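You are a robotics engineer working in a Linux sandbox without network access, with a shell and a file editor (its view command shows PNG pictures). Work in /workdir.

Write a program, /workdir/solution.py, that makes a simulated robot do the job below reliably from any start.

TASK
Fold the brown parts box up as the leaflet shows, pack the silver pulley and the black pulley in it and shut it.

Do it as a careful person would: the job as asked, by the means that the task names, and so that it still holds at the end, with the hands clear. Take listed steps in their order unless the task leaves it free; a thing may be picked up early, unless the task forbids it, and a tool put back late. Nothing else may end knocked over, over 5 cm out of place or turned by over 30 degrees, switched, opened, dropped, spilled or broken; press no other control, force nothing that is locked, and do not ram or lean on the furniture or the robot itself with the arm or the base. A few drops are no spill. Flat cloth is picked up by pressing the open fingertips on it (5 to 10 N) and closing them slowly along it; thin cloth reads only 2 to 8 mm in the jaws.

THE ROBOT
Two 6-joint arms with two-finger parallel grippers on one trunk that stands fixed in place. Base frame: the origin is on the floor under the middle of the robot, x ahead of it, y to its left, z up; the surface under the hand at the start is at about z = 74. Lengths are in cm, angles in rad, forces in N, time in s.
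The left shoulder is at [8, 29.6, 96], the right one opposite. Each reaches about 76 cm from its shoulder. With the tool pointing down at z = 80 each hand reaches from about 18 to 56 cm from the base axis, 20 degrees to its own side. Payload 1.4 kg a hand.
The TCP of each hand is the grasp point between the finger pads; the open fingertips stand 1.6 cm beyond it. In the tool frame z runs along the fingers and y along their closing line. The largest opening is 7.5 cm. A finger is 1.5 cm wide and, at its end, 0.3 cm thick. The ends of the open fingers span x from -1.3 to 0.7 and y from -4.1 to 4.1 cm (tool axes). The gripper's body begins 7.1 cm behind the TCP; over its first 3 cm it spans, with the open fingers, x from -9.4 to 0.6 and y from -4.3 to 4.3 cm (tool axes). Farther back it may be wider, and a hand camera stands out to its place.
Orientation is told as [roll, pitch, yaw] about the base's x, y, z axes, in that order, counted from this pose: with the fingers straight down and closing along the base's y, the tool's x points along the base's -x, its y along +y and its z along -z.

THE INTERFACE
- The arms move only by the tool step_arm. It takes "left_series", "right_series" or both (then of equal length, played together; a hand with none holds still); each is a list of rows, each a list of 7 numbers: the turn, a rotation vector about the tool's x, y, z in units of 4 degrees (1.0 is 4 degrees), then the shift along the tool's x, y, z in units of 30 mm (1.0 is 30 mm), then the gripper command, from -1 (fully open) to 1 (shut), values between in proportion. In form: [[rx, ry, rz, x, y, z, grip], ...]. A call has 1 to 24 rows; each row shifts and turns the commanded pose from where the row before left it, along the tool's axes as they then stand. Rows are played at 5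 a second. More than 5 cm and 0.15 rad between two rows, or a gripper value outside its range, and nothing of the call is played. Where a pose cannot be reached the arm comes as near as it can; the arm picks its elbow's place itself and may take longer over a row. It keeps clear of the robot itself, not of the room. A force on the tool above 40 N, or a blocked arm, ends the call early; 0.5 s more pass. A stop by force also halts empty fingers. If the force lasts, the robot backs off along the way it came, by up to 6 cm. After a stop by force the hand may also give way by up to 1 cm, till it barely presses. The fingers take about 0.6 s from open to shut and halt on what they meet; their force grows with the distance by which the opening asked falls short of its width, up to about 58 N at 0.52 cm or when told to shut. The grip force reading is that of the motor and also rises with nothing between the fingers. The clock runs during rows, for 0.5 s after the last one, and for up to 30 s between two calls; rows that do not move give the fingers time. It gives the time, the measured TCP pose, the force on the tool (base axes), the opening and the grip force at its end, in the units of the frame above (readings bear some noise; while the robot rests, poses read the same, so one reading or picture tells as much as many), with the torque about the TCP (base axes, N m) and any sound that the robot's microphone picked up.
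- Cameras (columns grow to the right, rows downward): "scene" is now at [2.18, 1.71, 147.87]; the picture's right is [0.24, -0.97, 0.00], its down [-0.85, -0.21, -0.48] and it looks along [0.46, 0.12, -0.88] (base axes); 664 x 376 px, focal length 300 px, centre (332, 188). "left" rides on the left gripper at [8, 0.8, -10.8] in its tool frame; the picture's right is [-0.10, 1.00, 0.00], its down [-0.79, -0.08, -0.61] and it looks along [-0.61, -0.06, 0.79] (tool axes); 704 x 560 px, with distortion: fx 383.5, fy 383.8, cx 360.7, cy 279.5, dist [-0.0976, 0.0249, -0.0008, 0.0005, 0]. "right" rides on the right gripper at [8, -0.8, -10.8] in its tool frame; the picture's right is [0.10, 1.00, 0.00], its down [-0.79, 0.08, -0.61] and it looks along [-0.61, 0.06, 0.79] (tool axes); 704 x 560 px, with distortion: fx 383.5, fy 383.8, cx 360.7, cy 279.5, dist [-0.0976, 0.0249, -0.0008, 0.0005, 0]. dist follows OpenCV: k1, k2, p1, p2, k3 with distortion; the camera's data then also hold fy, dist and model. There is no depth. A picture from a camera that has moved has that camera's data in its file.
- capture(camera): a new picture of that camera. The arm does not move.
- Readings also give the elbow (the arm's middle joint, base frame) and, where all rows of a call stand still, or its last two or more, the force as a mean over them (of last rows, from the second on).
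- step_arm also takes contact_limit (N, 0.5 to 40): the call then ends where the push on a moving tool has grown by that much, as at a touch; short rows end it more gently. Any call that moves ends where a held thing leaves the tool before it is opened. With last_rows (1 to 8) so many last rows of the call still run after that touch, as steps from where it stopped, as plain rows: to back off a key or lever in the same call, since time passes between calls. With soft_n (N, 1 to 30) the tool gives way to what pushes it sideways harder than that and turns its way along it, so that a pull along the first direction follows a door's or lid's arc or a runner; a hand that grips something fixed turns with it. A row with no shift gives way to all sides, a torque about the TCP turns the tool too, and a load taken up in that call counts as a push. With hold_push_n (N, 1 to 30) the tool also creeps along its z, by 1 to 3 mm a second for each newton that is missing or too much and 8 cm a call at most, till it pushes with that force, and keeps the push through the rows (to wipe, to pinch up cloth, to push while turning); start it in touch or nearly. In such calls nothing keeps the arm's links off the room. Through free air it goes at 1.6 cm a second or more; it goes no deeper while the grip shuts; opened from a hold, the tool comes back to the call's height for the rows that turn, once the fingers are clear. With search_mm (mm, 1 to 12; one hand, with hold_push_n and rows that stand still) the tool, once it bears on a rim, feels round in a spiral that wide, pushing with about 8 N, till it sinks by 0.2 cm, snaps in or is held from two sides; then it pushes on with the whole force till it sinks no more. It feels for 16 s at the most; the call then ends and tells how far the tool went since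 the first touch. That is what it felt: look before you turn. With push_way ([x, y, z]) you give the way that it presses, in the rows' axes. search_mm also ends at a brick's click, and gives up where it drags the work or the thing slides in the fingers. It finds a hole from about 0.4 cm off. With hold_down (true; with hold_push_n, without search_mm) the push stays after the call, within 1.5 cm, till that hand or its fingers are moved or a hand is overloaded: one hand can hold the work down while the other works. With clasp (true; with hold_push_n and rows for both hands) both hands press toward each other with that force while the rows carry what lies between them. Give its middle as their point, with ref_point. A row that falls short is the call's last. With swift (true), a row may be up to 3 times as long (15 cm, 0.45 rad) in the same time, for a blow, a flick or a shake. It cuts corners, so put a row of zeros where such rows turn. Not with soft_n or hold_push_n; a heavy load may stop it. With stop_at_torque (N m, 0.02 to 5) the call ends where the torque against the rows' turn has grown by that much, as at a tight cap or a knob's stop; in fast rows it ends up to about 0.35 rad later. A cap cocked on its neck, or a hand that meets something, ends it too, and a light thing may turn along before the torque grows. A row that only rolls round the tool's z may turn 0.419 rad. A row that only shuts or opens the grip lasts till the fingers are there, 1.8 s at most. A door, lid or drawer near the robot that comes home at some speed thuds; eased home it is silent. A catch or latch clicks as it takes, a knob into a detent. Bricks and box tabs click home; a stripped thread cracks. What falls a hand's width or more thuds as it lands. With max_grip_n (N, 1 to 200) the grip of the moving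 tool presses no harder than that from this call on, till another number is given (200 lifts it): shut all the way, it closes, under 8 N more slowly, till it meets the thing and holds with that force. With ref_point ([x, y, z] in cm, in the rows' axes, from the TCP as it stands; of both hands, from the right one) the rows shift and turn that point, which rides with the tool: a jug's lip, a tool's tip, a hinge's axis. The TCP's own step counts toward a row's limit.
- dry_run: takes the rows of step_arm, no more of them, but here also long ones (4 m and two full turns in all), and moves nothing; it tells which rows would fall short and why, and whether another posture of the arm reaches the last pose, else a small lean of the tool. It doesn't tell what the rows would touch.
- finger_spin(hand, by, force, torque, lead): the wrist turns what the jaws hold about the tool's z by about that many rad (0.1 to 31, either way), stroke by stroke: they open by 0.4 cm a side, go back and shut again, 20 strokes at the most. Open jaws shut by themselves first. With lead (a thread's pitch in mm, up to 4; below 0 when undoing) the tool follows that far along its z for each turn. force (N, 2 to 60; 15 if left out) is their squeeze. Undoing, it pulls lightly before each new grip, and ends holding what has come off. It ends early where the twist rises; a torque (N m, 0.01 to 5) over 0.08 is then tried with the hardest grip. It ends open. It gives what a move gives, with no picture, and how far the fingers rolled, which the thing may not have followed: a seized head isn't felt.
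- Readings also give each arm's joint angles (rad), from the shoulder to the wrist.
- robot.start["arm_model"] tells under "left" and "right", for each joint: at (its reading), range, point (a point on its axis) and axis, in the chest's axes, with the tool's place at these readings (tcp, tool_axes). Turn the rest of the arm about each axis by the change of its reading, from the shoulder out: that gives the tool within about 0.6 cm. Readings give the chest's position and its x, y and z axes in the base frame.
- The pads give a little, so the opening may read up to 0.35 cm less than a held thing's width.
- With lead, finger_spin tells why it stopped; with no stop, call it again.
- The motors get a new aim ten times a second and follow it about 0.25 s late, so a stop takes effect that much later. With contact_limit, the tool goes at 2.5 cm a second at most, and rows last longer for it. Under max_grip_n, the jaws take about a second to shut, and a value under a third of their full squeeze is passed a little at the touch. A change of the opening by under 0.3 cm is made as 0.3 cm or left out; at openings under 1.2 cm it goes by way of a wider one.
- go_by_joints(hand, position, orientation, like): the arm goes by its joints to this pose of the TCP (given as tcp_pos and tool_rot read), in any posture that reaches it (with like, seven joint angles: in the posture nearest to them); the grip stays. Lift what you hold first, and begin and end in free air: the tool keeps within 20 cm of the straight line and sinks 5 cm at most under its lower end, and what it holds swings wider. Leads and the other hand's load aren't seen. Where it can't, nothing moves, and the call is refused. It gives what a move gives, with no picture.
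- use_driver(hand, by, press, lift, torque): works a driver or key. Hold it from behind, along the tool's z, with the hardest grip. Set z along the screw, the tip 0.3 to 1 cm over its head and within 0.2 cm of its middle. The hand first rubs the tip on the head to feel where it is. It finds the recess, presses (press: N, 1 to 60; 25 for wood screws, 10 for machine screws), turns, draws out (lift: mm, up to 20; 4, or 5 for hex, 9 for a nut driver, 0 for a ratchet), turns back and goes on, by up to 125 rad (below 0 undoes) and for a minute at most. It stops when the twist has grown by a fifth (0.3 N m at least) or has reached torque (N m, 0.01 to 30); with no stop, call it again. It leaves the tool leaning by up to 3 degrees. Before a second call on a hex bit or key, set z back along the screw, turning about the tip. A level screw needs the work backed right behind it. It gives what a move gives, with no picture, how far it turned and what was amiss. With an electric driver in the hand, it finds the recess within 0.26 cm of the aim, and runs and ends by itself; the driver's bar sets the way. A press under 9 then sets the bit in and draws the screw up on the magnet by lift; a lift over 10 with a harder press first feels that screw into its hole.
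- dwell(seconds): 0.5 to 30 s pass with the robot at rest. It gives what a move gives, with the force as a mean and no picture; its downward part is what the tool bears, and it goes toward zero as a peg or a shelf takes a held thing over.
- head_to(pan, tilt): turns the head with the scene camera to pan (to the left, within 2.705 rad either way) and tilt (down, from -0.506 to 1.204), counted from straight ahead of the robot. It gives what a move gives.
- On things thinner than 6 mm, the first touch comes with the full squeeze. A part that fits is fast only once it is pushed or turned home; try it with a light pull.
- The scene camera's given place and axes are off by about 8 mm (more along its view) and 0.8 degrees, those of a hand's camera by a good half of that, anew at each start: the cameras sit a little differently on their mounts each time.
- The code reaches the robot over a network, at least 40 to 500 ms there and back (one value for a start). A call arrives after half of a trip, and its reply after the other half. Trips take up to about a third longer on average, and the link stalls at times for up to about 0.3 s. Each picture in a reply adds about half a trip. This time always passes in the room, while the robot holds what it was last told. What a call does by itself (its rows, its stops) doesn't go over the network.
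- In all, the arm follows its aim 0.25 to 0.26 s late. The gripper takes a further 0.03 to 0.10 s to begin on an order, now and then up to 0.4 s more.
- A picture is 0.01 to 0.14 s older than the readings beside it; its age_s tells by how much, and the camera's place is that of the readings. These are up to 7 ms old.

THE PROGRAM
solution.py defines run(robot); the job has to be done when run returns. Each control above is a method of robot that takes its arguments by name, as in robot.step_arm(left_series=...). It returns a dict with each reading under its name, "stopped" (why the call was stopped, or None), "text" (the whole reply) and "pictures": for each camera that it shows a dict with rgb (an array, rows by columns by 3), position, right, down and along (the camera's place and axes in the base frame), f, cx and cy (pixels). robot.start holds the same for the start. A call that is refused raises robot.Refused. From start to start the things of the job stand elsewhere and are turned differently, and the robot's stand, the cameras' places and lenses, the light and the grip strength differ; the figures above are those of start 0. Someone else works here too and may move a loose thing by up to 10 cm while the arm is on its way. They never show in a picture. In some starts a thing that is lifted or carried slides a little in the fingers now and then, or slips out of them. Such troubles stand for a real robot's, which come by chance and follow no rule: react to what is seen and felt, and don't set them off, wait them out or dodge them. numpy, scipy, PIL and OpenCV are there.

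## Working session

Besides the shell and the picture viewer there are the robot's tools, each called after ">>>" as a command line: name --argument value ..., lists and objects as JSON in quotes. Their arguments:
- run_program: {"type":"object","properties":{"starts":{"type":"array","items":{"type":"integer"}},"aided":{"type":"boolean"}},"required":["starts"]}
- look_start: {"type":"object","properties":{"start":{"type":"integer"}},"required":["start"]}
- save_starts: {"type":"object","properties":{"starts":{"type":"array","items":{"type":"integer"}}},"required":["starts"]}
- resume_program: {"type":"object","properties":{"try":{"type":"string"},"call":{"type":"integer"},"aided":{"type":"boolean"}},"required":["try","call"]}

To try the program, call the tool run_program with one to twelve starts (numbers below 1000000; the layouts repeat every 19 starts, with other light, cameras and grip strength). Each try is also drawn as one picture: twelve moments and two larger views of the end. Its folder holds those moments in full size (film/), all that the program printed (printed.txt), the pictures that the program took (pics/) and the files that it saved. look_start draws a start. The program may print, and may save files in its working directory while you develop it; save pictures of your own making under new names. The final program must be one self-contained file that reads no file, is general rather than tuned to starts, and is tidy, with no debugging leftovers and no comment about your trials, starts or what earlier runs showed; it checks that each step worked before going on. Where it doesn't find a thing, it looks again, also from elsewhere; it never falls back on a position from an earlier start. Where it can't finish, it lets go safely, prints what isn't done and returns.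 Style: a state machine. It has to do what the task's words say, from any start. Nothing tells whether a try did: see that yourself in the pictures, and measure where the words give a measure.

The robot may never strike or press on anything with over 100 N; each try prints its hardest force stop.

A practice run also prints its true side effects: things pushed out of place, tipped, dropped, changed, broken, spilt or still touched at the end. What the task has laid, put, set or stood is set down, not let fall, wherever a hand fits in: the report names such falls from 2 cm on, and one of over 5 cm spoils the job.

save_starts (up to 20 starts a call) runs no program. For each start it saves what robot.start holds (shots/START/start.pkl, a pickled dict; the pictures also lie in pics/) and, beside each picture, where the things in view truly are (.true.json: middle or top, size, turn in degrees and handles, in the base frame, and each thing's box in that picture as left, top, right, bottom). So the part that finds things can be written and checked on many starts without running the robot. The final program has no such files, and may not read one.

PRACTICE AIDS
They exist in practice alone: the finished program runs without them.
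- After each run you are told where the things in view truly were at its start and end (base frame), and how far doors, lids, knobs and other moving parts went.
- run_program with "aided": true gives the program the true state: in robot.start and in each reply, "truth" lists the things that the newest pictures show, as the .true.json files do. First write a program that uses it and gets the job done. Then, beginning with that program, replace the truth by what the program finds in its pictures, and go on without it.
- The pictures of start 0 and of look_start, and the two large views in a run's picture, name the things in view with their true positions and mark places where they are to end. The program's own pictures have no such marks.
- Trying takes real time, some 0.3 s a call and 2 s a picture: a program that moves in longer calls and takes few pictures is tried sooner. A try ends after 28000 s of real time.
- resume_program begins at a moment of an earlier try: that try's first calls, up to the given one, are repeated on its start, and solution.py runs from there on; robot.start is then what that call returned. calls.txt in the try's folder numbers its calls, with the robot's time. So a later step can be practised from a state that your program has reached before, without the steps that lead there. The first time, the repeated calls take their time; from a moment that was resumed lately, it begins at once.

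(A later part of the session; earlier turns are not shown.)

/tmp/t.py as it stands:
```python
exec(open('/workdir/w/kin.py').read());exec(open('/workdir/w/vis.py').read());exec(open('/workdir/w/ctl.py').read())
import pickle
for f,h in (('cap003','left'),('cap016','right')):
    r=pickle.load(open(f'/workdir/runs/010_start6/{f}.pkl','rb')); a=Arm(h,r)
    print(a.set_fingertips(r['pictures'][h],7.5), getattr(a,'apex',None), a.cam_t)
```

```bash
cd /workdir; cat s/a_kin.py s/b_box.py
```

```text
import math
from collections import namedtuple
from itertools import product

import cv2
import numpy as np
from scipy.optimize import least_squares
from scipy.spatial.transform import Rotation

# ---------------------------------------------------------------- geometry helpers

X, Y, Z = np.eye(3)
NONE = np.zeros(3)
DOWN = np.diag([-1., 1., -1.])      # tool axes with the fingers straight down
TABLE = 74.0


def vec(*v): return np.array(v, float)
def unit(v): return np.asarray(v, float) / np.linalg.norm(v)
def sind(a): return math.sin(math.radians(a))
def cosd(a): return math.cos(math.radians(a))
def turn(v): return Rotation.from_rotvec(v).as_matrix()
def rotvec(R): return Rotation.from_matrix(R).as_rotvec()
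def about(axis, degrees): return turn(np.asarray(axis, float) * math.radians(degrees))
def rot_x(a): return np.array([[1, 0, 0], [0, math.cos(a), -math.sin(a)], [0, math.sin(a), math.cos(a)]])
def rot_y(a): return np.array([[math.cos(a), 0, math.sin(a)], [0, 1, 0], [-math.sin(a), 0, math.cos(a)]])
def rot_z(a): return np.array([[math.cos(a), -math.sin(a), 0], [math.sin(a), math.cos(a), 0], [0, 0, 1]])


def tool(yaw, pitch=0.0, roll=0.0):
    """Tool axes for angles in degrees, counted from the fingers pointing down."""
    return rot_z(math.radians(yaw)) @ rot_y(math.radians(pitch)) @ rot_x(math.radians(roll)) @ DOWN


class Frame(namedtuple('Frame', 'R p')):
    """Axes and origin of a thing in the base frame."""

    @classmethod
    def on_table(cls, x, y, yaw): return cls(rot_z(math.radians(yaw)), vec(x, y, TABLE))

    @property
    def yaw(self): return math.degrees(math.atan2(self.R[1, 0], self.R[0, 0]))
    def flat(self): return Frame.on_table(*self.p[:2], self.yaw)
    def out(self, points): return np.asarray(points) @ self.R.T + self.p
    def into(self, points): return (np.asarray(points) - self.p) @ self.R


BASE = Frame(np.eye(3), NONE)

# ---------------------------------------------------------------- arm kinematics

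SIGN = {'left': 1, 'right': -1}
OTHER = {'left': 'right', 'right': 'left'}
LOWEST = vec(-2.583, -1.536, 0.035, -1.536, 0.035, -2.059)
HIGHEST = vec(3.019, 2.059, 3.054, 1.536, 3.107, 2.059)
STIFFNESS = vec(80, 80, 80, 10, 10, 10)         # N m per rad
UPPER_ARM, FOREARM, ELBOW_BEND, WRIST = 26.4, math.hypot(24.5, 6), math.atan2(6, 24.5), 7.4
FLANGE_TO_TCP = vec(-4.4, 0, -16.63)
TIP = vec(-0.27, 0, 1.82)                       # end of the fingers in the tool frame
APEX = vec(0.52, 0, 1.5)                        # the corner of a fingertip that the hand camera sees
# Spheres (x, y, z, radius; tool frame) round a hand, and the radii along the forearm and wrist.
HAND = np.array([[-.4, 1, -.39, 1.19], [-4.47, 1.73, -5.44, 1.03], [-2.13, 4.88, -6.69, 1.34], [-6.83, 4.81, -9.3, .3],
                 [-6.24, 1.21, -17.13, 5.43], [10.12, 1.46, -10.9, .5], [2.35, .47, -12.92, 1.4]])
HAND = np.r_[HAND, HAND * [1, -1, 1, 1]]
RADII = np.r_[HAND[:, 3], 3.5, 3.5, 4.09, 3.37, 3.43]


def shoulder(hand): return vec(6, 30 * SIGN[hand], 96)


def forward(hand, q):
    """TCP, tool axes and the Jacobian of the fingertips for six joint angles."""
    s = SIGN[hand]
    A = rot_z(-s * q[0])
    across, points = A[:, 1], [shoulder(hand), shoulder(hand) + 2 * A[:, 0]]
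    for angle, link in ((q[1], (0, 0, UPPER_ARM)), (q[2] - math.pi / 2, (24.5, 0, 6)), (q[3] - math.pi / 2, (0, 0, -WRIST))):
        A = A @ rot_y(angle)
        points.append(points[-1] + A @ link)
    B = A @ rot_x(s * (q[4] - math.pi / 2)) @ rot_z(s * q[5])
    tcp, R = points[4] + B @ FLANGE_TO_TCP, B @ DOWN
    axes = np.array([-s * Z, across, across, across, s * A[:, 0], s * B[:, 2]])
    return tcp, R, np.c_[np.cross(axes, tcp + R @ TIP - np.array(points + points[4:])), axes].T


def inverse(hand, tcp, R):
    """Joint angles, their margin to the limits and the arm's spheres, for one pose or an array of poses."""
    s, A = SIGN[hand], R @ DOWN
    flange = tcp - A @ FLANGE_TO_TCP
    W = flange - shoulder(hand)
    azimuth = np.arctan2(W[..., 1], W[..., 0])
    c, n = np.cos(azimuth), np.sin(azimuth)
    ahead = c[..., None] * A[..., 0, :] + n[..., None] * A[..., 1, :]
    aside = c[..., None] * A[..., 1, :] - n[..., None] * A[..., 0, :]
    tilt = np.arctan2(ahead[..., 2], A[..., 2, 2])
    r, z = np.hypot(W[..., 0], W[..., 1]) - 2 + WRIST * np.sin(tilt), W[..., 2] + WRIST * np.cos(tilt)
    span = np.hypot(r, z)
    bend = np.arccos(np.clip((span ** 2 - UPPER_ARM ** 2 - FOREARM ** 2) / (2 * UPPER_ARM * FOREARM), -1, 1))
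    lift = np.arctan2(r, z) - np.arctan2(FOREARM * np.sin(bend), UPPER_ARM + FOREARM * np.cos(bend))
    q = np.stack([-s * azimuth, lift, bend + ELBOW_BEND, tilt - lift - bend - ELBOW_BEND + math.pi,
                  math.pi / 2 - s * np.arcsin(np.clip(aside[..., 2], -1, 1)), s * np.arctan2(aside[..., 0], aside[..., 1])], -1)
    margin = np.minimum(np.minimum(q - LOWEST, HIGHEST - q).min(-1), (UPPER_ARM + FOREARM - span) / 10)

    def point(r, z): return shoulder(hand) + np.stack([(r + 2) * c, (r + 2) * n, z], -1)
    elbow, wrist = point(UPPER_ARM * np.sin(lift), UPPER_ARM * np.cos(lift)), point(r, z)
    links = np.stack([(elbow + wrist) / 2, (elbow + 3 * wrist) / 4, wrist, (wrist + flange) / 2, flange], -2)
    return q, margin, np.concatenate([tcp[..., None, :] + np.einsum('...ij,kj->...ki', R, HAND[:, :3]), links], -2)


def gap_to_body(spheres):
    """Clearance to the plate that carries both arms."""
    dx, dz = spheres[..., 0] - 17.6, np.abs(spheres[..., 2] - 83.5) - 2.8
    return (np.hypot(np.maximum(dx, 0), np.maximum(dz, 0)) + np.minimum(np.maximum(dx, dz), 0) - RADII).min(-1)


def gap_between(a, b):
    """Least clearance between two arms, each in any number of postures."""
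    a, b = a.reshape(-1, 1, len(RADII), 1, 3), b.reshape(1, -1, 1, len(RADII), 3)
    return float((np.linalg.norm(a - b, axis=-1) - RADII[:, None] - RADII).min())


def gap_to_hand(points, tips, R, widths):
    """Least clearance between some points and the fingers and body of a hand, for an array of poses."""
    x, y, z = np.moveaxis(np.einsum('...ji,...nj->...ni', R, points - tips[..., None, :]), -1, 0)
    aside = np.abs(y) - widths[..., None] / 2
    finger = np.max([z, x - 0.85, (-x - 0.75 + 0.8 * z) / 1.28, -aside, aside - 0.3 + 0.2 * z, -z - 9], 0)
    return np.minimum(finger, np.max([z + 8.9, x - 1, -x - 9.2, np.abs(y) - 4.9], 0)).min(-1)


def tip_drop(R, width):
    """How far the lowest corner of the fingertips lies under their middle."""
    return 0.7 * abs(R[2, 0]) + (width / 2 + 0.15) * abs(R[2, 1])

# ---------------------------------------------------------------- the box

CARD = 0.3
def _mirror(poly): return [(-x, y) for x, y in poly][::-1]
def _sym(half): return half + _mirror(half)
_side = [(9.15, -7.82), (13.07, -7.82), (13.07, 7.82), (9.15, 7.82)]
_fear = [(9.45, -12.87), (11.88, -12.87), (12.87, -10.85), (12.87, -7.82), (9.45, -7.82)]
_bear = [(9.45, 7.82), (12.87, 7.82), (12.87, 10.5), (11.88, 12.48), (9.45, 12.48)]
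_wing = [(8.68, 12.65), (9.3, 12.8), (9.92, 13.24), (10.62, 13.99), (11.24, 14.98), (11.82, 16.1), (11.82, 25.57), (8.68, 26.8)]
# name: parent, point on the crease, crease axis, outline (anticlockwise, on the flat blank)
PANELS = {
    'floor': (None, None, None, _sym([(9.15, -8.16), (9.15, 8.16)])),
    'left side': ('floor', (-9.15, 0), (0, 1), _mirror(_side)),
    'right side': ('floor', (9.15, 0), (0, -1), _side),
    'left front ear': ('left side', (0, -7.82), (-1, 0), _mirror(_fear)),
    'right front ear': ('right side', (0, -7.82), (-1, 0), _fear),
    'left back ear': ('left side', (0, 7.82), (1, 0), _mirror(_bear)),
    'right back ear': ('right side', (0, 7.82), (1, 0), _bear),
    'front wall': ('floor', (0, -8.16), (-1, 0), _sym([(9.3, -12.07), (9.3, -9.2), (9.15, -8.16)])),
    'wall top': ('front wall', (0, -12.07), (-1, 0), _sym([(8.9, -12.73), (8.9, -12.07)])),
    'inner wall': ('wall top', (0, -12.73), (-1, 0), _sym([(3.25, -16.47), (3.4, -16.77), (6.7, -16.77), (6.85, -16.47), (8.6, -16.47), (8.89, -12.73)])),
    'back wall': ('floor', (0, 8.16), (1, 0), _sym([(9.15, 8.16), (9.15, 12.05)])),
    'lid': ('back wall', (0, 12.05), (1, 0), _sym([(8.68, 12.05), (8.68, 27.34)])),
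    'left wing': ('lid', (-8.68, 0), (0, 1), _mirror(_wing)),
    'right wing': ('lid', (8.68, 0), (0, -1), _wing),
    'flap': ('lid', (0, 27.34), (1, 0), _sym([(8.28, 27.34), (7.07, 30.5)])),
}
SLOT = [(3.22, -7.3), (6.87, -7.3), (6.87, -7.73), (3.22, -7.73)]
NAMES = list(PANELS)

PARENT = [NAMES.index(PANELS[name][0]) if name != 'floor' else 0 for name in NAMES]
HINGE = np.array([(0, 0, 0)] + [(*PANELS[name][1], 0) for name in NAMES[1:]], float)
AXIS = np.array([(0, 0, 0)] + [(*PANELS[name][2], 0) for name in NAMES[1:]], float)
CARRIES = np.eye(len(NAMES), dtype=bool)        # [i, j]: crease i moves panel j
for _i in range(1, len(NAMES)):
    CARRIES[:, _i] |= CARRIES[:, PARENT[_i]]


def half_planes(outline):
    hull = cv2.convexHull(np.array(outline, 'f4'))[:, 0].astype(float)
    normals = [unit([b[1] - a[1], a[0] - b[0]]) for a, b in zip(hull, np.roll(hull, -1, 0))]
    return np.resize([[*n, -n @ a] for n, a in zip(normals, hull)], (8, 3))


BOUNDS = np.array([half_planes(PANELS[name][3]) for name in NAMES])


def outline_points(gap=0.4):
    """Points round each panel: place, way out, panel, and their crease (0 on a cut edge, -1 at a slot)."""
    rows = []
    for i, outline in [(i, PANELS[name][3]) for i, name in enumerate(NAMES)] + [(0, SLOT), (0, _mirror(SLOT))]:
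        for a, b in zip(np.array(outline), np.roll(outline, -1, 0)):
            n, count = unit([b[1] - a[1], a[0] - b[0]]), int(np.linalg.norm(b - a) / gap)
            for p in a + np.outer((np.arange(count) + 0.5) / max(count, 1), b - a):
                beside = [j for j in np.nonzero((BOUNDS @ [*(p + 0.03 * n), 1]).max(1) < 0)[0] if j != i]
                rows.append([*p, 0, *n, 0, i, -1 if len(outline) == 4 and abs(p[1] + 7.5) < 0.3 and i == 0 and abs(p[0]) < 7 else max(i, beside[0]) if beside else 0])
    rows = np.array(rows)
    return rows[:, :3], rows[:, 3:6], rows[:, 6].astype(int), rows[:, 7].astype(int)


RIM, RIM_OUT, RIM_PANEL, RIM_CREASE = outline_points()


class Shape:
    """The box in its own frame, with its creases at given angles."""

    def __init__(self, angles):
        self.angles = np.array([0] + [angles[name] for name in NAMES[1:]], float)
        self.R, self.p = Rotation.from_rotvec(AXIS * np.radians(self.angles)[:, None]).as_matrix(), np.zeros((len(NAMES), 3))
        self.p[0] = Z * CARD / 2
        for i, parent in list(enumerate(PARENT))[1:]:
            self.p[i] = self.p[parent] + self.R[parent] @ (HINGE[i] - self.R[i] @ HINGE[i])
            self.R[i] = self.R[parent] @ self.R[i]

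    def frame(self, name): return Frame(self.R[NAMES.index(name)], self.p[NAMES.index(name)])

    def rims(self, without=()):
        """Points round the panels that stand off the mat, but for those that the named creases carry."""
        points = np.einsum('nij,nj->ni', self.R[RIM_PANEL], RIM) + self.p[RIM_PANEL]
        return points[(points[:, 2] > 0.8) & ~CARRIES[[NAMES.index(name) for name in without]].any(0)[RIM_PANEL]][::2]

    def hits(self, eye, rays):
        """How far along each ray the plane of each panel is met within its outline."""
        start, way = np.einsum('ikj,ik->ij', self.R, eye - self.p)[:, None], rays @ self.R
        far = -start[..., 2] / (way[..., 2] + 1e-12)
        met = (start + far[..., None] * way) * [1, 1, 0] + Z
        return np.where((far > 0) & ((met @ BOUNDS.transpose(0, 2, 1)).max(-1) < 0), far, np.inf)
```

```bash
cd /workdir; cat s/c_rig.py
```

```text
# ---------------------------------------------------------------- moving the arms

OPEN = 7.5
MOST_GIVE = 0.18        # a joint is never asked to stand farther than this beyond its place, in rad
Way = namedtuple('Way', 'tip R width push rows', defaults=(None, NONE, 1))     # push: force of the fingertips, in N


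class Setback(Exception):
    """A step did not go as planned."""


class Arm:
    """One arm: what it was told, what it reads and how its readings differ from the truth."""

    def __init__(self, hand, reply):
        self.hand = hand
        along, right = unit([-8, -0.8 * SIGN[hand], 10.43]), unit([-0.1 * SIGN[hand], 1, 0])
        self.mount = Frame(np.stack([right, np.cross(along, right), along], 1), vec(8, 0.8 * SIGN[hand], -10.8))
        self.eye, self.apex = self.mount, None
        self.offset, self.shift = np.zeros(6), np.zeros(3)
        self.read(reply)
        self.width = self.opening
        self.stand_still()
        self.in_step = False

    def read(self, reply):
        R = Rotation.from_euler('xyz', reply[self.hand + '_tool_rot']).as_matrix() @ DOWN
        self.reading = vec(*reply[self.hand + '_tcp_pos']), R
        self.q = inverse(self.hand, *self.reading)[0]
        self.opening, self.squeeze = reply[self.hand + '_width'], reply[self.hand + '_gripper_force']

    def stand_still(self):
        self.aim, self.goal, self.push = self.reading, self.actual(), NONE

    def actual(self, q=None):
        """Fingertips and tool axes at these joint readings."""
        tcp, R, _ = forward(self.hand, (self.q if q is None else q) + self.offset)
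        return tcp + R @ TIP + self.shift, R

    def posture(self, tip, R):
        """Joint readings, margin and spheres of the arm with its fingertips there."""
        q, margin, spheres = inverse(self.hand, tip - self.shift - R @ TIP, R)
        q = q - self.offset
        return q, np.minimum(margin, np.minimum(q - LOWEST, HIGHEST - q).min(-1)), spheres

    def command(self, tip, R, push):
        """The pose to ask for, so that the soft joints exert the push."""
        q = self.posture(tip, R)[0]
        give = forward(self.hand, q)[2][:3].T @ push / 100 / STIFFNESS
        return forward(self.hand, q + give / max(1, np.abs(give).max() / MOST_GIVE))[:2]

    def joints_at(self, picture):
        R = np.array([picture['right'], picture['down'], picture['along']]).T @ self.mount.R.T
        R = Rotation.from_matrix(R).as_matrix()
        return inverse(self.hand, picture['position'] - R @ self.mount.p, R)[0]

    def camera(self, picture):
        tip, R = self.actual(self.joints_at(picture))
        return Frame(R @ self.eye.R, tip + R @ (self.eye.p - TIP))


class Rig:
    """Both arms, moved by fingertip poses."""

    def __init__(self, robot):
        self.robot = robot
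        self.arms = {hand: Arm(hand, robot.start) for hand in SIGN}
        self.leaflet = None

    def call(self, name, **arguments):
        try:
            reply = getattr(self.robot, name)(**arguments)
        except self.robot.Refused as refusal:
            raise Setback(f'{name} was refused: {refusal}')
        for arm in self.arms.values():
            if arm.hand + '_tcp_pos' in reply:
                arm.read(reply)
        return reply

    def wait(self, seconds): self.call('dwell', seconds=seconds)

    def room(self, hand, tip, R):
        """How comfortably an arm takes a pose (below 0: not at all), and its spheres."""
        _, margin, spheres = self.arms[hand].posture(tip, R)
        gap = gap_to_body(spheres)
        if self.leaflet is not None:
            gap = np.minimum(gap, self.leaflet.gap(spheres, RADII).min(-1))
        return np.minimum(margin, gap / 10), spheres

    def move(self, ways, frame=BASE, pace=3.0, **options):
        """Take the fingertips of one or both hands through their ways, given in that frame."""
        tracks = {}
        for hand, path in ways.items():
            arm, tracks[hand] = self.arms[hand], []
            for way in path:
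                (tip0, R0), tip, R, push = arm.goal, frame.out(way.tip), frame.R @ way.R, frame.R @ way.push
                spin, width = rotvec(R0.T @ R), arm.width if way.width is None else way.width
                n = math.ceil(max(np.linalg.norm(tip - tip0) / pace, np.linalg.norm(spin) / (0.04 * pace),
                                  np.linalg.norm(push - arm.push) / 3, way.rows) - 1e-6)
                for t in np.arange(1, n + 1) / n:
                    pose = arm.command(tip0 + t * (tip - tip0), R0 @ turn(t * spin), arm.push + t * (push - arm.push))
                    tracks[hand].append((*pose, arm.width + t * (width - arm.width)))
                arm.goal, arm.push, arm.width = (tip, R), push, width
        self.play(tracks, **options)

    def play(self, tracks, **options):
        """Send lists of commanded poses and openings as rows."""
        count, longest = max(map(len, tracks.values())), 3 if options.get('swift') else 1
        queue = [{hand: track[min(i, len(track) - 1)] for hand, track in tracks.items()} for i in range(count)]
        while queue:
            series, sources = {hand: [] for hand in queue[0]}, []
            for i, targets in enumerate(queue):
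                while len(sources) < 24 and (not sources or sources[-1] != (i, True)):
                    sources.append((i, all([self.add_row(series[hand], self.arms[hand], *targets[hand], longest) for hand in series])))
            reply = self.call('step_arm', **{hand + '_series': rows for hand, rows in series.items()}, **options)
            done = len(sources)
            if 'left the tool' in reply['text']:
                # A panel has sprung from between the fingers: both arms are told their poses again.
                done = int(reply['text'].split('stopped in row ')[1].split()[0]) - 1 if 'stopped in row ' in reply['text'] else done - 1
                idle = {hand: (*arm.aim, arm.width) for hand, arm in self.arms.items() if arm.push.any()}
                queue = [{**idle, **targets} for targets in queue[sources[done][0]:]]
                for arm in self.arms.values():
                    arm.aim = arm.reading
            elif reply['stopped'] or 'short by' in reply['text'] or 'out of reach' in reply['text']:
                for arm in self.arms.values():
                    arm.stand_still()
                    arm.in_step = False
                raise Setback(f'the move was cut short ({reply["stopped"] or "out of reach"})')
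            else:
                queue = queue[sources[-1][0] + sources[-1][1]:]

    @staticmethod
    def add_row(rows, arm, tcp, R, width, longest):
        """Append the longest row toward a pose and tell whether it gets there."""
        shift, spin = arm.aim[1].T @ (tcp - arm.aim[0]), rotvec(arm.aim[1].T @ R)
        share = 1 / max(1, np.linalg.norm(shift) / 4.5 / longest, np.linalg.norm(spin) / 0.14 / longest)
        grip = np.clip(1 - 2 * width / OPEN, -1, 1)
        rows.append([float(v) for v in (*spin * share / math.radians(4), *shift * share / 3, grip)])
        arm.aim = arm.aim[0] + arm.aim[1] @ shift * share, arm.aim[1] @ turn(spin * share)
        return share == 1

    def get_in_step(self, hand):
        """Make the commanded pose known again: rise a little and give the pose outright."""
        arm = self.arms[hand]
        tip, R = arm.actual()
        q = arm.q - vec(0, 0.06, 0, 0, 0, 0)
        tcp, R, _ = forward(hand, np.clip(q, LOWEST + 0.08, HIGHEST - 0.08))
        self.call('go_by_joints', hand=hand, position=tcp.tolist(), orientation=Rotation.from_matrix(R @ DOWN).as_euler('xyz').tolist())
        arm.aim, arm.push, arm.in_step = (tcp, R), NONE, True
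        arm.goal = arm.actual(inverse(hand, tcp, R)[0])

    def route(self, hand, start, end, height):
        """Joint readings from one posture to another, arched up to that height over the table."""
        arm = self.arms[hand]
        (tip0, _), (tip1, _) = arm.actual(start), arm.actual(end)
        length = np.linalg.norm(tip1 - tip0) + 10 * np.abs(end - start)[3:].max()
        n, route = max(2, math.ceil(max(length / 2.6, np.abs(end - start).max() / 0.09))), []
        for t in np.arange(1, n + 1) / n:
            q = start + t * (end - start)
            tip = arm.actual(q)[0]
            least = min(max(TABLE + height, min(tip0[2], tip1[2])), tip0[2] + 1.5 * t * length, tip1[2] + 1.5 * (1 - t) * length)
            q[1] -= max(0, least - tip[2]) / np.linalg.norm((tip - shoulder(hand))[:2])
            route.append(q)
        return route

    def resting(self, hand): return vec(-0.45, -0.1, 1.75, 1.25, math.pi / 2, 0)

    def travel(self, hand, tip, R, width=None, frame=BASE, height=10):
        """Go through free air to a pose, by way of the resting posture where the direct way is tight."""
        self.travel_to_posture(hand, self.arms[hand].posture(frame.out(tip), frame.R @ R)[0], width, height)

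    def travel_to_posture(self, hand, end, width=None, height=10):
        arm, other = self.arms[hand], self.arms[OTHER[hand]]
        if not arm.in_step:
            self.get_in_step(hand)
        start, rest = arm.posture(*arm.goal)[0], self.resting(hand)
        beside = inverse(other.hand, *other.aim)[2]

        def ease(route):
            room, spheres = self.room(hand, *map(np.array, zip(*map(arm.actual, route))))
            return min(room.min(), gap_between(spheres, beside) / 10)
        route = self.route(hand, start, end, height)
        if ease(route) < 0.06:
            tucked = [np.r_[q[0], rest[1:4], q[4:]] for q in (start, end)]
            ways = [[start, *via, end] for via in ([tucked[0], tucked[1]], [tucked[0], rest, tucked[1]])]
            route = max([route] + [sum((self.route(hand, a, b, height) for a, b in zip(w, w[1:])), []) for w in ways], key=ease)
        arm.width = arm.width if width is None else width
        arm.goal, arm.push = arm.actual(end), NONE
        self.play({hand: [(*forward(hand, q)[:2], arm.width) for q in route]})

    def park(self, hand, height=10):
        arm = self.arms[hand]
        if np.abs(arm.q - self.resting(hand)).max() > 0.1:
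            self.travel_to_posture(hand, self.resting(hand), max(arm.width, 1.5), height)
```

```bash
cd /workdir; cat s/e_job.py
```

```text
# ---------------------------------------------------------------- the job

ROLL = 36           # how far a hand leans over a panel that it folds, in degrees
COMFORT = 0.13      # least joint margin of a planned pose, in rad
BRIDGE = 0.66       # width of the wall top


class Pinch:
    """One finger stands on the card `inset` inside a crease; the other takes the panel beyond it by its edge."""

    def __init__(self, fold, hand, along, flip, pitch):
        self.fold, self.hand, self.out = fold, hand, vec(*fold.outward, 0)
        self.axis = np.cross(self.out, Z)
        self.point = vec(*fold.point, CARD) + along * self.axis
        self.R = tool(math.degrees(math.atan2(self.out[1], self.out[0])) - 90 + 180 * flip, pitch)
        self.inset = 3.0

    def way(self, roll, width, press=0.0, rows=1, jaws=None, lift=0.0):
        Q = about(self.axis, roll)
        tip = self.point - self.inset * self.out + Q @ (self.out * width / 2 + Z * tip_drop(self.R, 0)) + Z * lift
        return Way(tip, Q @ self.R, width if jaws is None else jaws, -Z * press, rows)

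    def keys(self): return [self.way(0, 6, lift=7), self.way(-3, 6, lift=-3), self.way(ROLL + 4, 4, lift=-3)]

    def edge(self, angle, short=0.0):
        """How far out from the crease and how high over the card the panel's outer face is, that short of its edge."""
        along = self.fold.length - short
        return along * cosd(angle) + CARD / 2 * sind(angle), along * sind(angle) - CARD / 2 * (1 + cosd(angle))

    def touching(self, angle, height, short=0.0):
        """Roll and opening at which that point of the panel lies that high on the outer finger."""
        out, up = self.edge(angle, short)
        span = math.hypot(self.inset + out, up)
        return math.degrees(math.atan2(up, self.inset + out) - math.asin(min(1, height / span))), math.sqrt(max(span ** 2 - height ** 2, 0))

    def inner_finger(self, tip, R, width):
        """How far inside the crease the inner finger stands."""
        return max((self.point - tip + side * R[:, 1] * width / 2) @ self.out for side in (-1, 1))


# slack: how far along the crease a pinch may sit; inset: how far inside it the inner finger may stand
Fold = namedtuple('Fold', 'point outward length slack inset', defaults=(5.0,))
FOLDS = {'right side': Fold((9.15, 0), (1, 0), 3.92, 4), 'left side': Fold((-9.15, 0), (-1, 0), 3.92, 4),
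         'inner wall': Fold((0, -12.73), (0, -1), 3.74, 1, 3.9), 'front wall': Fold((0, -8.16), (0, -1), 4.7, 1),
         'right wing': Fold((8.68, 20.8), (1, 0), 3.14, 2.5), 'left wing': Fold((-8.68, 20.8), (-1, 0), 3.14, 2.5),
         'flap': Fold((0, 27.34), (0, 1), 3.16, 3)}
EARS = {'left front ear': (-1, -1), 'right front ear': (1, -1), 'left back ear': (-1, 1), 'right back ear': (1, 1)}


def upright_tools(leans=(0, 14, 27)):
    """Tool axes all round, upright and leaning every way, with the lean of each."""
    return [(about(rot_z(math.radians(way)) @ X, lean) @ tool(yaw), lean) for yaw in range(0, 360, 30)
            for lean in leans for way in range(0, 360 if lean else 1, 45)]


class Job:
    def __init__(self, robot):
        self.rig = Rig(robot)
        self.arms = self.rig.arms
        self.box, self.angles = None, dict.fromkeys(NAMES[1:], 0.0)
        self.scene = None

    def angle(self, name):
        return self.angles[name] + (self.angles['wall top'] if name == 'inner wall' else 0)

    # ---- looking

    def view(self, camera):
        picture = self.rig.call('capture', camera=camera)['pictures'][camera]
        if camera in SIGN:
            return View(picture, self.arms[camera].camera(picture), self.box)
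        axes = Rotation.from_matrix(np.array([picture['right'], picture['down'], picture['along']]).T).as_matrix()
        return View(picture, self.scene or Frame(axes, vec(*picture['position'])), self.box)

    def sense(self, hand=None, changed=()):
        """Update the box from the scene camera and a hand's camera; changed: (crease, least angle, greatest angle)."""
        self.box = self.box.flat()
        views = [self.view(camera) for camera in ([hand] if hand else []) + ['scene']]
        unsure = [name for name, _, _ in changed]
        doubt = dict.fromkeys(self.angles, 0.01)
        for view in views[::-1]:
            fit_box([view], self.angles, doubt, (24, 12, 6, 3), unsure)
        angles = self.angles
        for name, low, high in changed:
            angles = scan_angle(views, angles, name, low, high)
        doubt = {name: 4 if abs(angle) > 2 or name in unsure else 0.5 for name, angle in angles.items()}
        self.angles = fit_box(views, angles, doubt, (6, 3, 2))
        self.box = views[0].box if hand else views[0].box.flat()
        return views

    # ---- planning

    def rate(self, options, avoid=()):
        """options: (hand, ways, penalty); avoid: points to keep clear of. Returns the worth of each and the spheres of its arm."""
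        tips, axes, widths = (np.array([[way[k] for way in ways] for _, ways, _ in options], float) for k in range(3))
        worth, spheres = np.zeros(len(options)), np.zeros((*widths.shape, len(RADII), 3))
        for hand in SIGN:
            mine = np.array([option[0] == hand for option in options])
            if mine.any():
                room, spheres[mine] = self.rig.room(hand, self.box.out(tips[mine]), self.box.R @ axes[mine])
                worth[mine] = np.minimum(room.min(1), 0.3)
        for i in np.nonzero((worth > 0) & (len(avoid) > 0))[0]:
            worth[i] = min(worth[i], 0.08 + gap_to_hand(avoid, tips[i], axes[i], widths[i]).min() / 5)
        return worth - [option[2] for option in options], spheres

    def pick(self, options, what, avoid=()):
        worth = self.rate(options, avoid)[0]
        if worth.max() < 0.03:
            raise Setback(f'no hand reaches {what}')
        return int(np.argmax(worth))

    def pick_with_holder(self, options, spots, what, avoid=(), holder_avoid=(), width=OPEN):
        """The best option together with a pose in which the other hand holds the box down."""
        worth, spheres = self.rate(options, avoid)
        poses = [(vec(*spot, CARD + tip_drop(R, width)), R, abs(pitch) + abs(roll)) for spot in spots for yaw in range(0, 360, 30)
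                 for pitch in (-28, -14, 0, 12, 24) for roll in ((0,) if width else (-25, 0, 25)) for R in [tool(yaw, pitch, roll)]]
        holds = [(hand, [Way(tip + Z * dz, R, width) for dz in (7, 0, -3)], 0.001 * lean) for hand in SIGN for tip, R, lean in poses]
        hold_worth, hold_spheres = self.rate(holds)
        hold_worth = np.minimum(hold_worth, self.rate([(hand, ways[1:2], cost) for hand, ways, cost in holds], holder_avoid)[0])
        best = (0.03, None, None)
        for i in np.argsort(-worth)[:25]:
            for j in [j for j in np.argsort(-hold_worth) if holds[j][0] != options[i][0]][:200]:
                if min(worth[i], hold_worth[j]) > best[0]:
                    score = min(worth[i], hold_worth[j], gap_between(spheres[i], hold_spheres[j]) / 20)
                    best = max(best, (score, i, j), key=lambda b: b[0])
        if best[1] is None:
            raise Setback(f'the hands cannot work together at {what}')
        hand, ways, _ = holds[best[2]]
        self.note('pair', what, best[0], worth[best[1]], hold_worth[best[2]])
        return best[1], (hand, ways[1])

    # ---- basic moves

    def move(self, hand, ways, **options): self.rig.move({hand: ways}, self.box, **options)

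    def approach(self, hand, way, height=10):
        self.box = self.box.flat()
        self.rig.travel(hand, way.tip, way.R, way.width, self.box, height)

    def hold_down(self, hand, way, press):
        tip, R = way.tip, way.R
        self.approach(hand, Way(tip + Z * 7, R, way.width))
        self.move(hand, [Way(tip + Z, R), Way(tip, R, rows=3), Way(tip, R, push=-Z * press, rows=3)], max_grip_n=200)

    def let_go(self, hand):
        tip, R = self.arms[hand].goal
        self.rig.move({hand: [Way(tip, R, rows=3), Way(tip + Z, R, rows=2), Way(tip + Z * 7, R)]})

    def drag(self, goal):
        """Slide the box over the mat by its floor."""
        press = 11
        for share in (1, 0.7, 0.45, 0.25):
            spin, shift = share * (goal.yaw - self.box.yaw), share * self.box.into(goal.p) * [1, 1, 0]
            options = []
            for hand, spot, yaw, pitch in product(SIGN, ((0, 0), (0, 3)), range(0, 360, 20), (-25, -12, 0, 15)):
                R = tool(yaw, pitch)
                tip = vec(*spot, CARD + tip_drop(R, OPEN))
                keys = [Way(t * shift + about(Z, t * spin) @ tip + Z * dz, about(Z, t * spin) @ R)
                        for t, dz in ((0, 0), (0, 7), (0.5, -1), (1.15, -1), (1, 7))]
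                options.append((hand, keys, 0.002 * abs(pitch)))
            worth = self.rate(options, self.box)[0]
            if worth.max() > COMFORT:
                break
        hand, keys, _ = options[self.pick(options, 'the floor of the box')]
        (tip, R), (end, R1) = keys[0][:2], (keys[-1].tip - Z * 7, keys[-1].R)
        pull = unit(end - tip + 1e-6) * 0.45 * press * min(1, np.linalg.norm(end - tip) / 2) - Z * press
        self.rig.park(OTHER[hand])
        self.hold_down(hand, tip, R, press)
        self.move(hand, [Way(tip, R, push=pull, rows=2), Way(end, R1, push=pull)], pace=1.0)
        short = (end - self.box.into(self.arms[hand].actual()[0])) * [1, 1, 0]
        self.move(hand, [Way(end + short, R1, push=pull, rows=3), Way(end, R1, push=-Z * press, rows=3)], pace=1.0)
        self.let_go(hand)
        self.sense(hand)

    # ---- folding

    def pinch_at(self, name):
        fold = FOLDS[name]
        pinches = [Pinch(fold, hand, along, flip, pitch) for hand in SIGN for along in (-fold.slack, 0, fold.slack)
                   for flip in (0, 1) for pitch in (-24, -12, 0, 12, 22)]
        pinch = pinches[self.pick([(p.hand, p.keys(), 0.25 * abs(p.R[2, 0])) for p in pinches], 'the ' + name)]
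        self.note('pinch', name, pinch.hand, pinch.point, math.degrees(math.asin(pinch.R[2, 0])))
        self.rig.park(OTHER[pinch.hand])
        return pinch

    def hover(self, hand, way):
        self.approach(hand, way)
        self.sense(hand)

    def leave_pinch(self, pinch, name, roll, width, press, most):
        wide = min(OPEN, max(6.3, width + 1))
        self.move(pinch.hand, [pinch.way(roll, width + 0.3, press, jaws=min(OPEN, width + 1)), pinch.way(roll, wide, press * 0.8, 2),
                               pinch.way(roll / 2, wide, press / 2, 4), pinch.way(0, wide, 0, 4), pinch.way(0, wide, lift=7)],
                  max_grip_n=200)
        self.sense(pinch.hand, [(name, -1, most)] + [('wall top', 0, most / 2)] * (name == 'inner wall'))

    def bite(self, name):
        """Take a flat panel by its cut edge and roll the hand, far enough for the panel to stay off the mat."""
        pinch, now, press = self.pinch_at(name), max(self.angle(name), 0), 32
        pinch.inset = 0.9
        hand, span = pinch.hand, pinch.inset + pinch.edge(now)[0]
        wide, dip = span + 0.6, -20 / span
        self.hover(hand, pinch.way(dip, wide, lift=6))
        self.move(hand, [pinch.way(dip, wide, lift=1), pinch.way(dip, wide, 0, 3), pinch.way(dip, wide, press / 3, 2),
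                         pinch.way(dip, span, press / 3, 2), pinch.way(dip, span, press, 2)], max_grip_n=200)
        self.move(hand, [pinch.way(dip, span, press, jaws=0), pinch.way(dip, span, press, 4, jaws=0)], max_grip_n=25)
        span = self.arms[hand].opening
        self.move(hand, [pinch.way(roll, span, press, jaws=0) for roll in range(0, 33, 4)])
        if self.arms[hand].opening > pinch.fold.length - 1:
            self.rig.wait(5)
        self.note('held', name, self.arms[hand].opening)
        self.leave_pinch(pinch, name, 32, span, press, 50)

    def lift(self, name):
        """Raise a panel that is just off the mat by rolling the hand with its edge held on the outer finger."""
        pinch, now, press = self.pinch_at(name), self.angle(name), 26
        hand, (out, height) = pinch.hand, pinch.edge(now)
        pinch.inset = min(2.8, 6.8 - out)
        wide, width, roll = min(OPEN, pinch.inset + out + 0.8), pinch.inset + out - 0.5, min(3, 3 * height - 1.5)
        self.hover(hand, pinch.way(-2.3, wide, lift=7))
        self.move(hand, [pinch.way(-2.3, wide, lift=1), pinch.way(-2.3, wide, 0, 3), pinch.way(roll, wide, press, 5),
                         pinch.way(roll, width, press), pinch.way(roll, width, press)], max_grip_n=200)
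        pinch.inset, ways = self.arms[hand].opening - out - 0.1, []
        for angle in np.arange(now + 6, 88, 6):
            if roll < ROLL - 2:
                roll, span = pinch.touching(angle, height)
                width = min(width, span - 0.012 * (angle - now))
                ways.append(pinch.way(roll + width / 2, width, press))
        self.move(hand, ways + ways[-1:])
        self.rig.wait(10)
        self.note('held', name)
        self.leave_pinch(pinch, name, roll, width, press, 75)

    def fold(self, name, angle):
        """Bend a panel that stands well up over to that angle and hold it there, so that the crease sets."""
        pinch, now, press = self.pinch_at(name), self.angle(name), 22
        hand, arm, (out, height) = pinch.hand, self.arms[pinch.hand], pinch.edge(min(now, 90))
        pinch.inset = min(pinch.fold.inset, 6.7 - out)
        wide, steep = min(OPEN, pinch.inset + max(out, 0.3) + 1), min(angle, 118)
        self.hover(hand, pinch.way(-2.3, wide, lift=7))
        self.move(hand, [pinch.way(-2.3, wide, lift=1), pinch.way(-2.3, wide, 0, 3), pinch.way(3, wide, press, 5)], max_grip_n=200)

        def inner_finger(): return pinch.inner_finger(self.box.into(arm.actual()[0]), self.box.R.T @ arm.actual()[1], arm.opening)
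        def short(): return max(0.9, pinch.fold.length - CARD - pinch.inset * sind(ROLL))
        bias, ways = inner_finger() - pinch.inset, []
        for t in np.linspace(0.1, 1, 10):
            roll, width = pinch.touching(now + t * (steep - now), (1 - t) * height + t * short())
            ways.append(pinch.way(min(roll, ROLL) + 2, width, press))
        self.move(hand, ways + ways[-1:])
        for stage in np.array_split(np.arange(angle, 122, -7)[::-1], 2):
            if len(stage):
                pinch.inset = min(inner_finger() - bias, pinch.inset)
                self.note('held', 'inset', pinch.inset, arm.opening, arm.squeeze)
                roll, width = pinch.touching(stage[-1], 0, short())
                self.move(hand, [pinch.way(r + 2, w, press, 2) for r, w in (pinch.touching(a, 0, short()) for a in stage)])
        self.rig.wait(18)
        self.note('held', name, arm.opening, arm.squeeze)
        self.leave_pinch(pinch, name, roll, width, press, 0.75 * angle)

    def crease(self, name, goal, most):
        """Work on a panel till it stays at the goal angle, bending it no farther than `most`."""
        for _ in range(8):
            now = self.angle(name)
            if now >= goal:
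                return
            if now < 9:
                self.bite(name)
            elif now < 30:
                self.lift(name)
            else:
                self.fold(name, most)
            self.mark(name)
        raise Setback(f'the {name} does not stay up')

    def ear_way(self, name, angle, R, push=0.0, lift=0.0, rows=1):
        """Shut fingertips against the outer face of an ear that stands at this angle."""
        sx, sy = EARS[name]
        side = self.angles['right side' if sx > 0 else 'left side']
        up, inward = vec(sx * cosd(side), 0, sind(side)), vec(-sx * sind(side), 0, cosd(side))
        along, normal = cosd(angle) * sy * Y + sind(angle) * inward, cosd(angle) * inward - sind(angle) * sy * Y
        depth = 1.3
        rise = depth / max(-up @ R[:, 2], 0.5)
        outline = np.array([[x * (0.7 + 0.8 * d * (x < 0)), y * (0.3 + 0.2 * d), -d] for x in (-1, 1) for y in (-1, 1) for d in (0, rise)])
        reach, lever = (outline @ R.T @ normal).max() + CARD / 2, 2.4 - (outline @ R.T @ along).min()
        tip = vec(sx * 9.15, sy * 7.82, CARD / 2) + up * (3.72 - depth) + along * lever - normal * reach
        return Way(tip + Z * lift, R, 0.0, normal * push, rows)

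    def fold_ear(self, name, angle, seconds=10):
        start = self.angles[name] - 18
        tools = upright_tools()
        options = [(hand, [self.ear_way(name, a, R, lift=dz) for a, dz in ((start, 5), (start, 0), (70, 0), (angle, 0))],
                    0.003 * lean + 0.1 * max(0, R[1, 0] * EARS[name][1]))
                   for hand in SIGN for R, lean in tools]
        spots = ((0, 20), (0, 14), (0, 4)) if EARS[name][1] < 0 else ((0, -13), (0, -4))
        i, (holder, tip, R) = self.pick_with_holder(options, spots, 'the ' + name)
        hand, Re = options[i][0], options[i][1][0].R
        self.note('ear', hand, holder, tip, Re[:, 2], Re[:, 0])
        self.rig.park(hand)
        self.hold_down(holder, tip, R, 12)
        self.hover(hand, self.ear_way(name, start, Re, lift=5))
        self.move(hand, [self.ear_way(name, start, Re, rows=5)] + [self.ear_way(name, a, Re, 0.9) for a in np.linspace(start + 18, angle, 16)]
                  + [self.ear_way(name, angle, Re, 0.9, rows=2)], max_grip_n=200)
        self.rig.wait(seconds)
        self.note('held', name)
        self.move(hand, [self.ear_way(name, a, Re) for a in np.linspace(angle, 0.6 * angle - 15, 7)] + [self.ear_way(name, 0.6 * angle - 15, Re, lift=5)])
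        self.let_go(holder)
        self.sense(hand, [(name, -10, 115)])


    def lock_way(self, R, wall, lean, width, push=NONE, rows=1, back=0.0, jaws=None, height=2.5):
        """The outer fingertip on the front wall, which stands at `wall`, with the hand leaning outward."""
        Q = about(X, lean)
        outer = vec(0.8 * R[0, 0], -8.16, CARD / 2) + about(X, -wall) @ vec(0, -height, -CARD / 2)
        return Way(outer + Q @ vec(0, width / 2, back), Q @ R, width if jaws is None else jaws, push, rows)

    def lock(self):
        """Stand the front wall up and roll the inner wall over the ears, till its tabs are in the slots."""
        wall, lean = self.angles['front wall'] - 14, 38
        tools = [tool(yaw, pitch) for yaw in (0, 180) for pitch in (0, -10, 10)]
        options = [(hand, [self.lock_way(R, wall, lean, OPEN, back=6), self.lock_way(R, 90, lean, OPEN), self.lock_way(R, 90, -12, 1)],
                    0.3 * abs(R[2, 0])) for hand in SIGN for R in tools]
        i, (holder, tip, Rh) = self.pick_with_holder(options, ((0, 2), (0, 4), (0, 5.5)), 'the front wall')
        hand, R = options[i][0], tools[i % len(tools)]
        self.note('lock', hand, holder, tip, R[:, 0], Rh[:, 0], Rh[:, 2])
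        self.rig.park(hand)
        self.hold_down(holder, tip, Rh, 22)
        self.hover(hand, self.lock_way(R, wall, lean, OPEN, back=6))
        self.lock_state = hand, R, holder
        self.mark('lock hover')
```

```bash
cd /workdir; cat s/x_dev.py s/t.py
```

```text
import pickle, glob
np.set_printoptions(precision=2,suppress=True,linewidth=200)
SHORT={'left side':'LS','right side':'RS','left front ear':'LFE','right front ear':'RFE','left back ear':'LBE','right back ear':'RBE','front wall':'FW','wall top':'WT','inner wall':'IW','back wall':'BW','lid':'LID','left wing':'LW','right wing':'RW','flap':'FL'}
STD=('clock','left_','right_','chest','head pan','left joints','right joints','stops so far')
def notes(r): return ' | '.join(l for l in r['text'].split('\n') if not l.startswith(STD))
def true_state(r):
    A={}; box=None; P={}
    for t in r.get('truth') or []:
        n=t['name']; m=n[16:].replace('lid ','') if n[16:]!='lid' else 'lid'
        if n=='brown parts box': box=(*t['centre'],t['yaw'],t['tilt'])
        elif m in SHORT: A[m]=t['now']
        elif 'pulley' in n: P[n.split()[0]]=t['centre']
    return box,A,P
def true_frame(r):
    T={t['name']:t for t in r['truth']}; a=[];b=[]
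    for n,k,v in (('','centre',(0,0)),(' left side','pivot',(-9.15,0)),(' right side','pivot',(9.15,0)),(' front wall','pivot',(0,-8.16)),(' back wall','pivot',(0,8.16))):
        n='brown parts box'+n
        if n in T: a.append(complex(*v)); b.append(complex(*T[n][k][:2]))
    if len(a)<2: return None
    a=np.array(a);b=np.array(b); z=np.sum((b-b.mean())*np.conj(a-a.mean())); z/=abs(z); c=b.mean()-z*a.mean()
    return Frame.on_table(c.real,c.imag,math.degrees(np.angle(z)))
def true_text(r):
    box,A,P=true_state(r)
    return ' '.join(f'{SHORT[k]}={A[k]:.0f}' for k in SHORT if k in A and abs(A[k])>1.5)+' B'+str(box).replace(' ','')
class DevJob(Job):
    verbose=False
    def __init__(s,robot,run=None,k=0):
        super().__init__(robot); s.k=k; s.r=robot.start; s.states={}; call=s.rig.call
        def logged(name,**kw):
            try: r=call(name,**kw)
            finally: s.k+=1
            s.r={**s.r,**r}
            if name!='capture' and notes(r) and name!='go_by_joints': print('   NOTE',s.k,notes(r)[:250])
            if s.verbose and name=='step_arm': s.show(*[h for h in SIGN if h+'_series' in kw])
            return r
        s.rig.call=logged
        if run: s.load(run,k)
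    def show(s,*hands):
        for h in hands:
            a=s.arms[h]; tip,R=a.actual()
            print(' ',s.k,h[0],'to',s.box.into(a.goal[0]),'err',(tip-a.goal[0])@s.box.R,(np.degrees(rotvec(R@a.goal[1].T))@s.box.R).round(1),'w%.1f g%.1f'%(a.opening,a.squeeze),true_text(s.r))
    def mark(s,label=''):
        s.states[s.k]=({h:dict(a.__dict__) for h,a in s.arms.items()},{k:v for k,v in s.__dict__.items() if k not in('rig','arms','r','states','k','verbose','raw','tA','tB')},s.rig.leaflet)
        pickle.dump(plain(s.states),open('states2.pkl','wb')); print('MARK',s.k,label,true_text(s.r))
    def load(s,run,k):
        A,D,s.rig.leaflet=unplain(pickle.load(open(glob.glob(f'/workdir/runs/{run}*/states2.pkl')[0],'rb')))[k]; s.__dict__.update(D)
        for h in A: s.arms[h].__dict__.update(A[h])
    def load_old(s,run,k):
        A,bp,bR=pickle.load(open(f'/workdir/runs/{run}/states.pkl','rb'))[k]; s.k=k
        for h,o in A.items():
            a=s.arms[h]; a.offset,a.shift,a.apex,a.eye=o['offset'],o['shift'],o['apex'],Frame(o['cam_R'],o['cam_t']); a.stand_still()
    def note(s,*a): print(s.k,*[round(float(v),2) if isinstance(v,float) else v for v in a],true_text(s.r) if a[0]=='held' else '')
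    trust=True
    def view(s,camera):
        v=super().view(camera); s.raw.append(dict(cam=camera,pic=dict(s.r['pictures'][camera]),eye=v.camera)); s.tA.update(true_state(s.r)[1]); s.tB=true_frame(s.r) or s.tB
        return v
    raw=[]; tA={}; tB=None
    def sense(s,hand=None,changed=()):
        s.raw=[]; s.tA={}; before=(s.box,dict(s.angles))
        try: views=super().sense(hand,changed)
        finally: pickle.dump(plain(dict(raw=s.raw,before=before,changed=changed,box=s.tB,angles=s.tA)),open(f'sense_{s.k:03d}.pkl','wb'))
        bad={k:(s.angles[k],v) for k,v in s.tA.items() if abs(s.angles[k]-v)>3.5 and k not in('wall top','inner wall')}
        if 'wall top' in s.tA and 'inner wall' in s.tA and abs(s.angle('inner wall')-s.tA['wall top']-s.tA['inner wall'])>4: bad.update({k:(s.angles[k],s.tA[k]) for k in('wall top','inner wall')})
        sh=Shape(s.angles); ag=[v.agreement(sh)[0] for v in views]
        if bad or changed or s.verbose or ag[0].mean()<0.3: print('  see',s.k,hand,(s.tB.into(s.box.p) if s.tB else None),' '.join('%d/%.2f'%(len(a),a.mean()) for a in ag if len(a)),*[f'{SHORT[n]}={s.angles[n]:.0f}' for n,_,_ in changed],*[f'BAD {SHORT[k]} {a:.0f} true {b:.0f}' for k,(a,b) in bad.items()])
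        if s.trust:
            for k,(a,b) in bad.items():
                if abs(a-b)>7: s.angles[k]=b
        return views
    def truth(s):
        s.rig.call('capture',camera='scene'); s.box=true_frame(s.r) or s.box; s.angles.update(true_state(s.r)[1])
    def set_scene(s):
        s.scene=None; s.truth(); v=s.view('scene'); v.play=vec(.015,.015,.06,1.5,1.5,1); fit_box([v],s.angles,dict.fromkeys(s.angles,0.01),(24,12,6,3,2))
        s.scene=Frame(s.box.R@v.box.R.T@v.camera.R,s.box.out(v.box.into(v.camera.p)))
def plain(o):
    if isinstance(o,tuple) and hasattr(o,'_fields'): return ('@nt',type(o).__name__,[plain(v) for v in o])
    if isinstance(o,dict): return {k:plain(v) for k,v in o.items()}
    if isinstance(o,(list,tuple)): return type(o)(plain(v) for v in o)
    return o
def unplain(o):
    if isinstance(o,tuple) and len(o)==3 and isinstance(o[0],str) and o[0]=='@nt': return globals()[o[1]](*[unplain(v) for v in o[2]])
    if isinstance(o,dict): return {k:unplain(v) for k,v in o.items()}
    if isinstance(o,(list,tuple)): return type(o)(unplain(v) for v in o)
    return o
def heading(a): return vec(0, -cosd(a), sind(a))
FOOT=vec(0,-8.16,CARD/2)
class Clamp:
    def __init__(s,hand,yaw,pitch,x): s.hand,s.R,s.x=hand,tool(yaw,pitch),x
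    def way(s,wall,lean,width,push=NONE,rows=1,back=0.0,jaws=None,height=2.2):
        Q=about(X,lean); outer=FOOT+X*s.x+height*heading(wall)+CARD/2*heading(wall-90)
        return Way(outer+Q@vec(0,width/2,back+tip_drop(s.R,0)/2),Q@s.R,width if jaws is None else jaws,push,rows)
    def hinge(s,hem): return FOOT+3.91*Z+BRIDGE*heading(90+max(12,hem-120))
    def on_hem(s,hem,push=NONE,rows=1,along=2.4,height=2.2):
        span=s.hinge(hem)+along*heading(90+hem)+CARD/2*heading(hem)-(FOOT+height*Z-CARD/2*Y)
        return s.way(90,math.degrees(math.atan2(span[2],span[1])),float(np.linalg.norm(span)),push,rows,height=height)
    def hem(s,inner,guess):
        d=inner-s.hinge(guess); r=math.hypot(d[1],d[2])
        return math.degrees(math.atan2(d[1],d[2])+math.asin(CARD/2/r)), r
def plan(j):
    wall=j.angles['front wall']-14
    clamps=[Clamp('right',0,-15,-5)]
    options=[(c.hand,[c.way(wall,55,OPEN,back=6),c.way(90,58,5),c.way(90,0,1)],0) for c in clamps]
    i,(holder,hold)=j.pick_with_holder(options,((0,2),(0,4),(0,5.5),(3,4)),'the front wall',holder_avoid=Shape({**j.angles,'front wall':90,'wall top':10,'inner wall':80}).rims())
    print(hold); return clamps[i],holder,hold
def run(robot):
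    j=DevJob(robot,'065',203); j.truth()
    c,holder,hold=plan(j); hand=c.hand; arm=j.arms[hand]
    tip,Rw=arm.goal; j.rig.move({hand:[Way(tip-Rw[:,2]*6,Rw)]}); j.let_go(holder)
    j.hold_down(holder,hold,22)
    w0=j.angles['front wall']; hem=j.angle('inner wall')
    j.hover(hand,c.way(w0-14,55,OPEN,back=6)); j.mark('lock hover'); j.verbose=True
    j.move(hand,[c.way(w0-14,55,OPEN,rows=6)]+[c.way(a,55,OPEN,heading(a+90)*6*(a-w0)/(90-w0)) for a in np.linspace(w0,90,10)],max_grip_n=200)
    j.move(hand,[c.on_hem(hem-5,Y*5,8)]); j.mark('upright')
    def inner():
        tip,Ra=arm.actual(); return max((j.box.into(tip+s*Ra[:,1]*arm.opening/2) for s in (-1,1)),key=lambda p:p[1])
    j.move(hand,[c.on_hem(a,Y*3+heading(a+180)*4) for a in np.linspace(hem,100,10)],max_grip_n=20)
    hem=100
    for i in range(25):
        hem,r=c.hem(inner(),hem); print('hem %.0f r %.1f'%(hem,r))
        if hem>150: break
        j.move(hand,[c.on_hem(hem+10,Y*2-Z*14,3),c.on_hem(hem+10,Y*2-Z*14,7)])
    j.mark('rolled')
    j.move(hand,[c.on_hem(180,Y*2-Z*3,6),c.on_hem(180,Y*2,4)._replace(width=0)])
    j.mark('squeezed')
```

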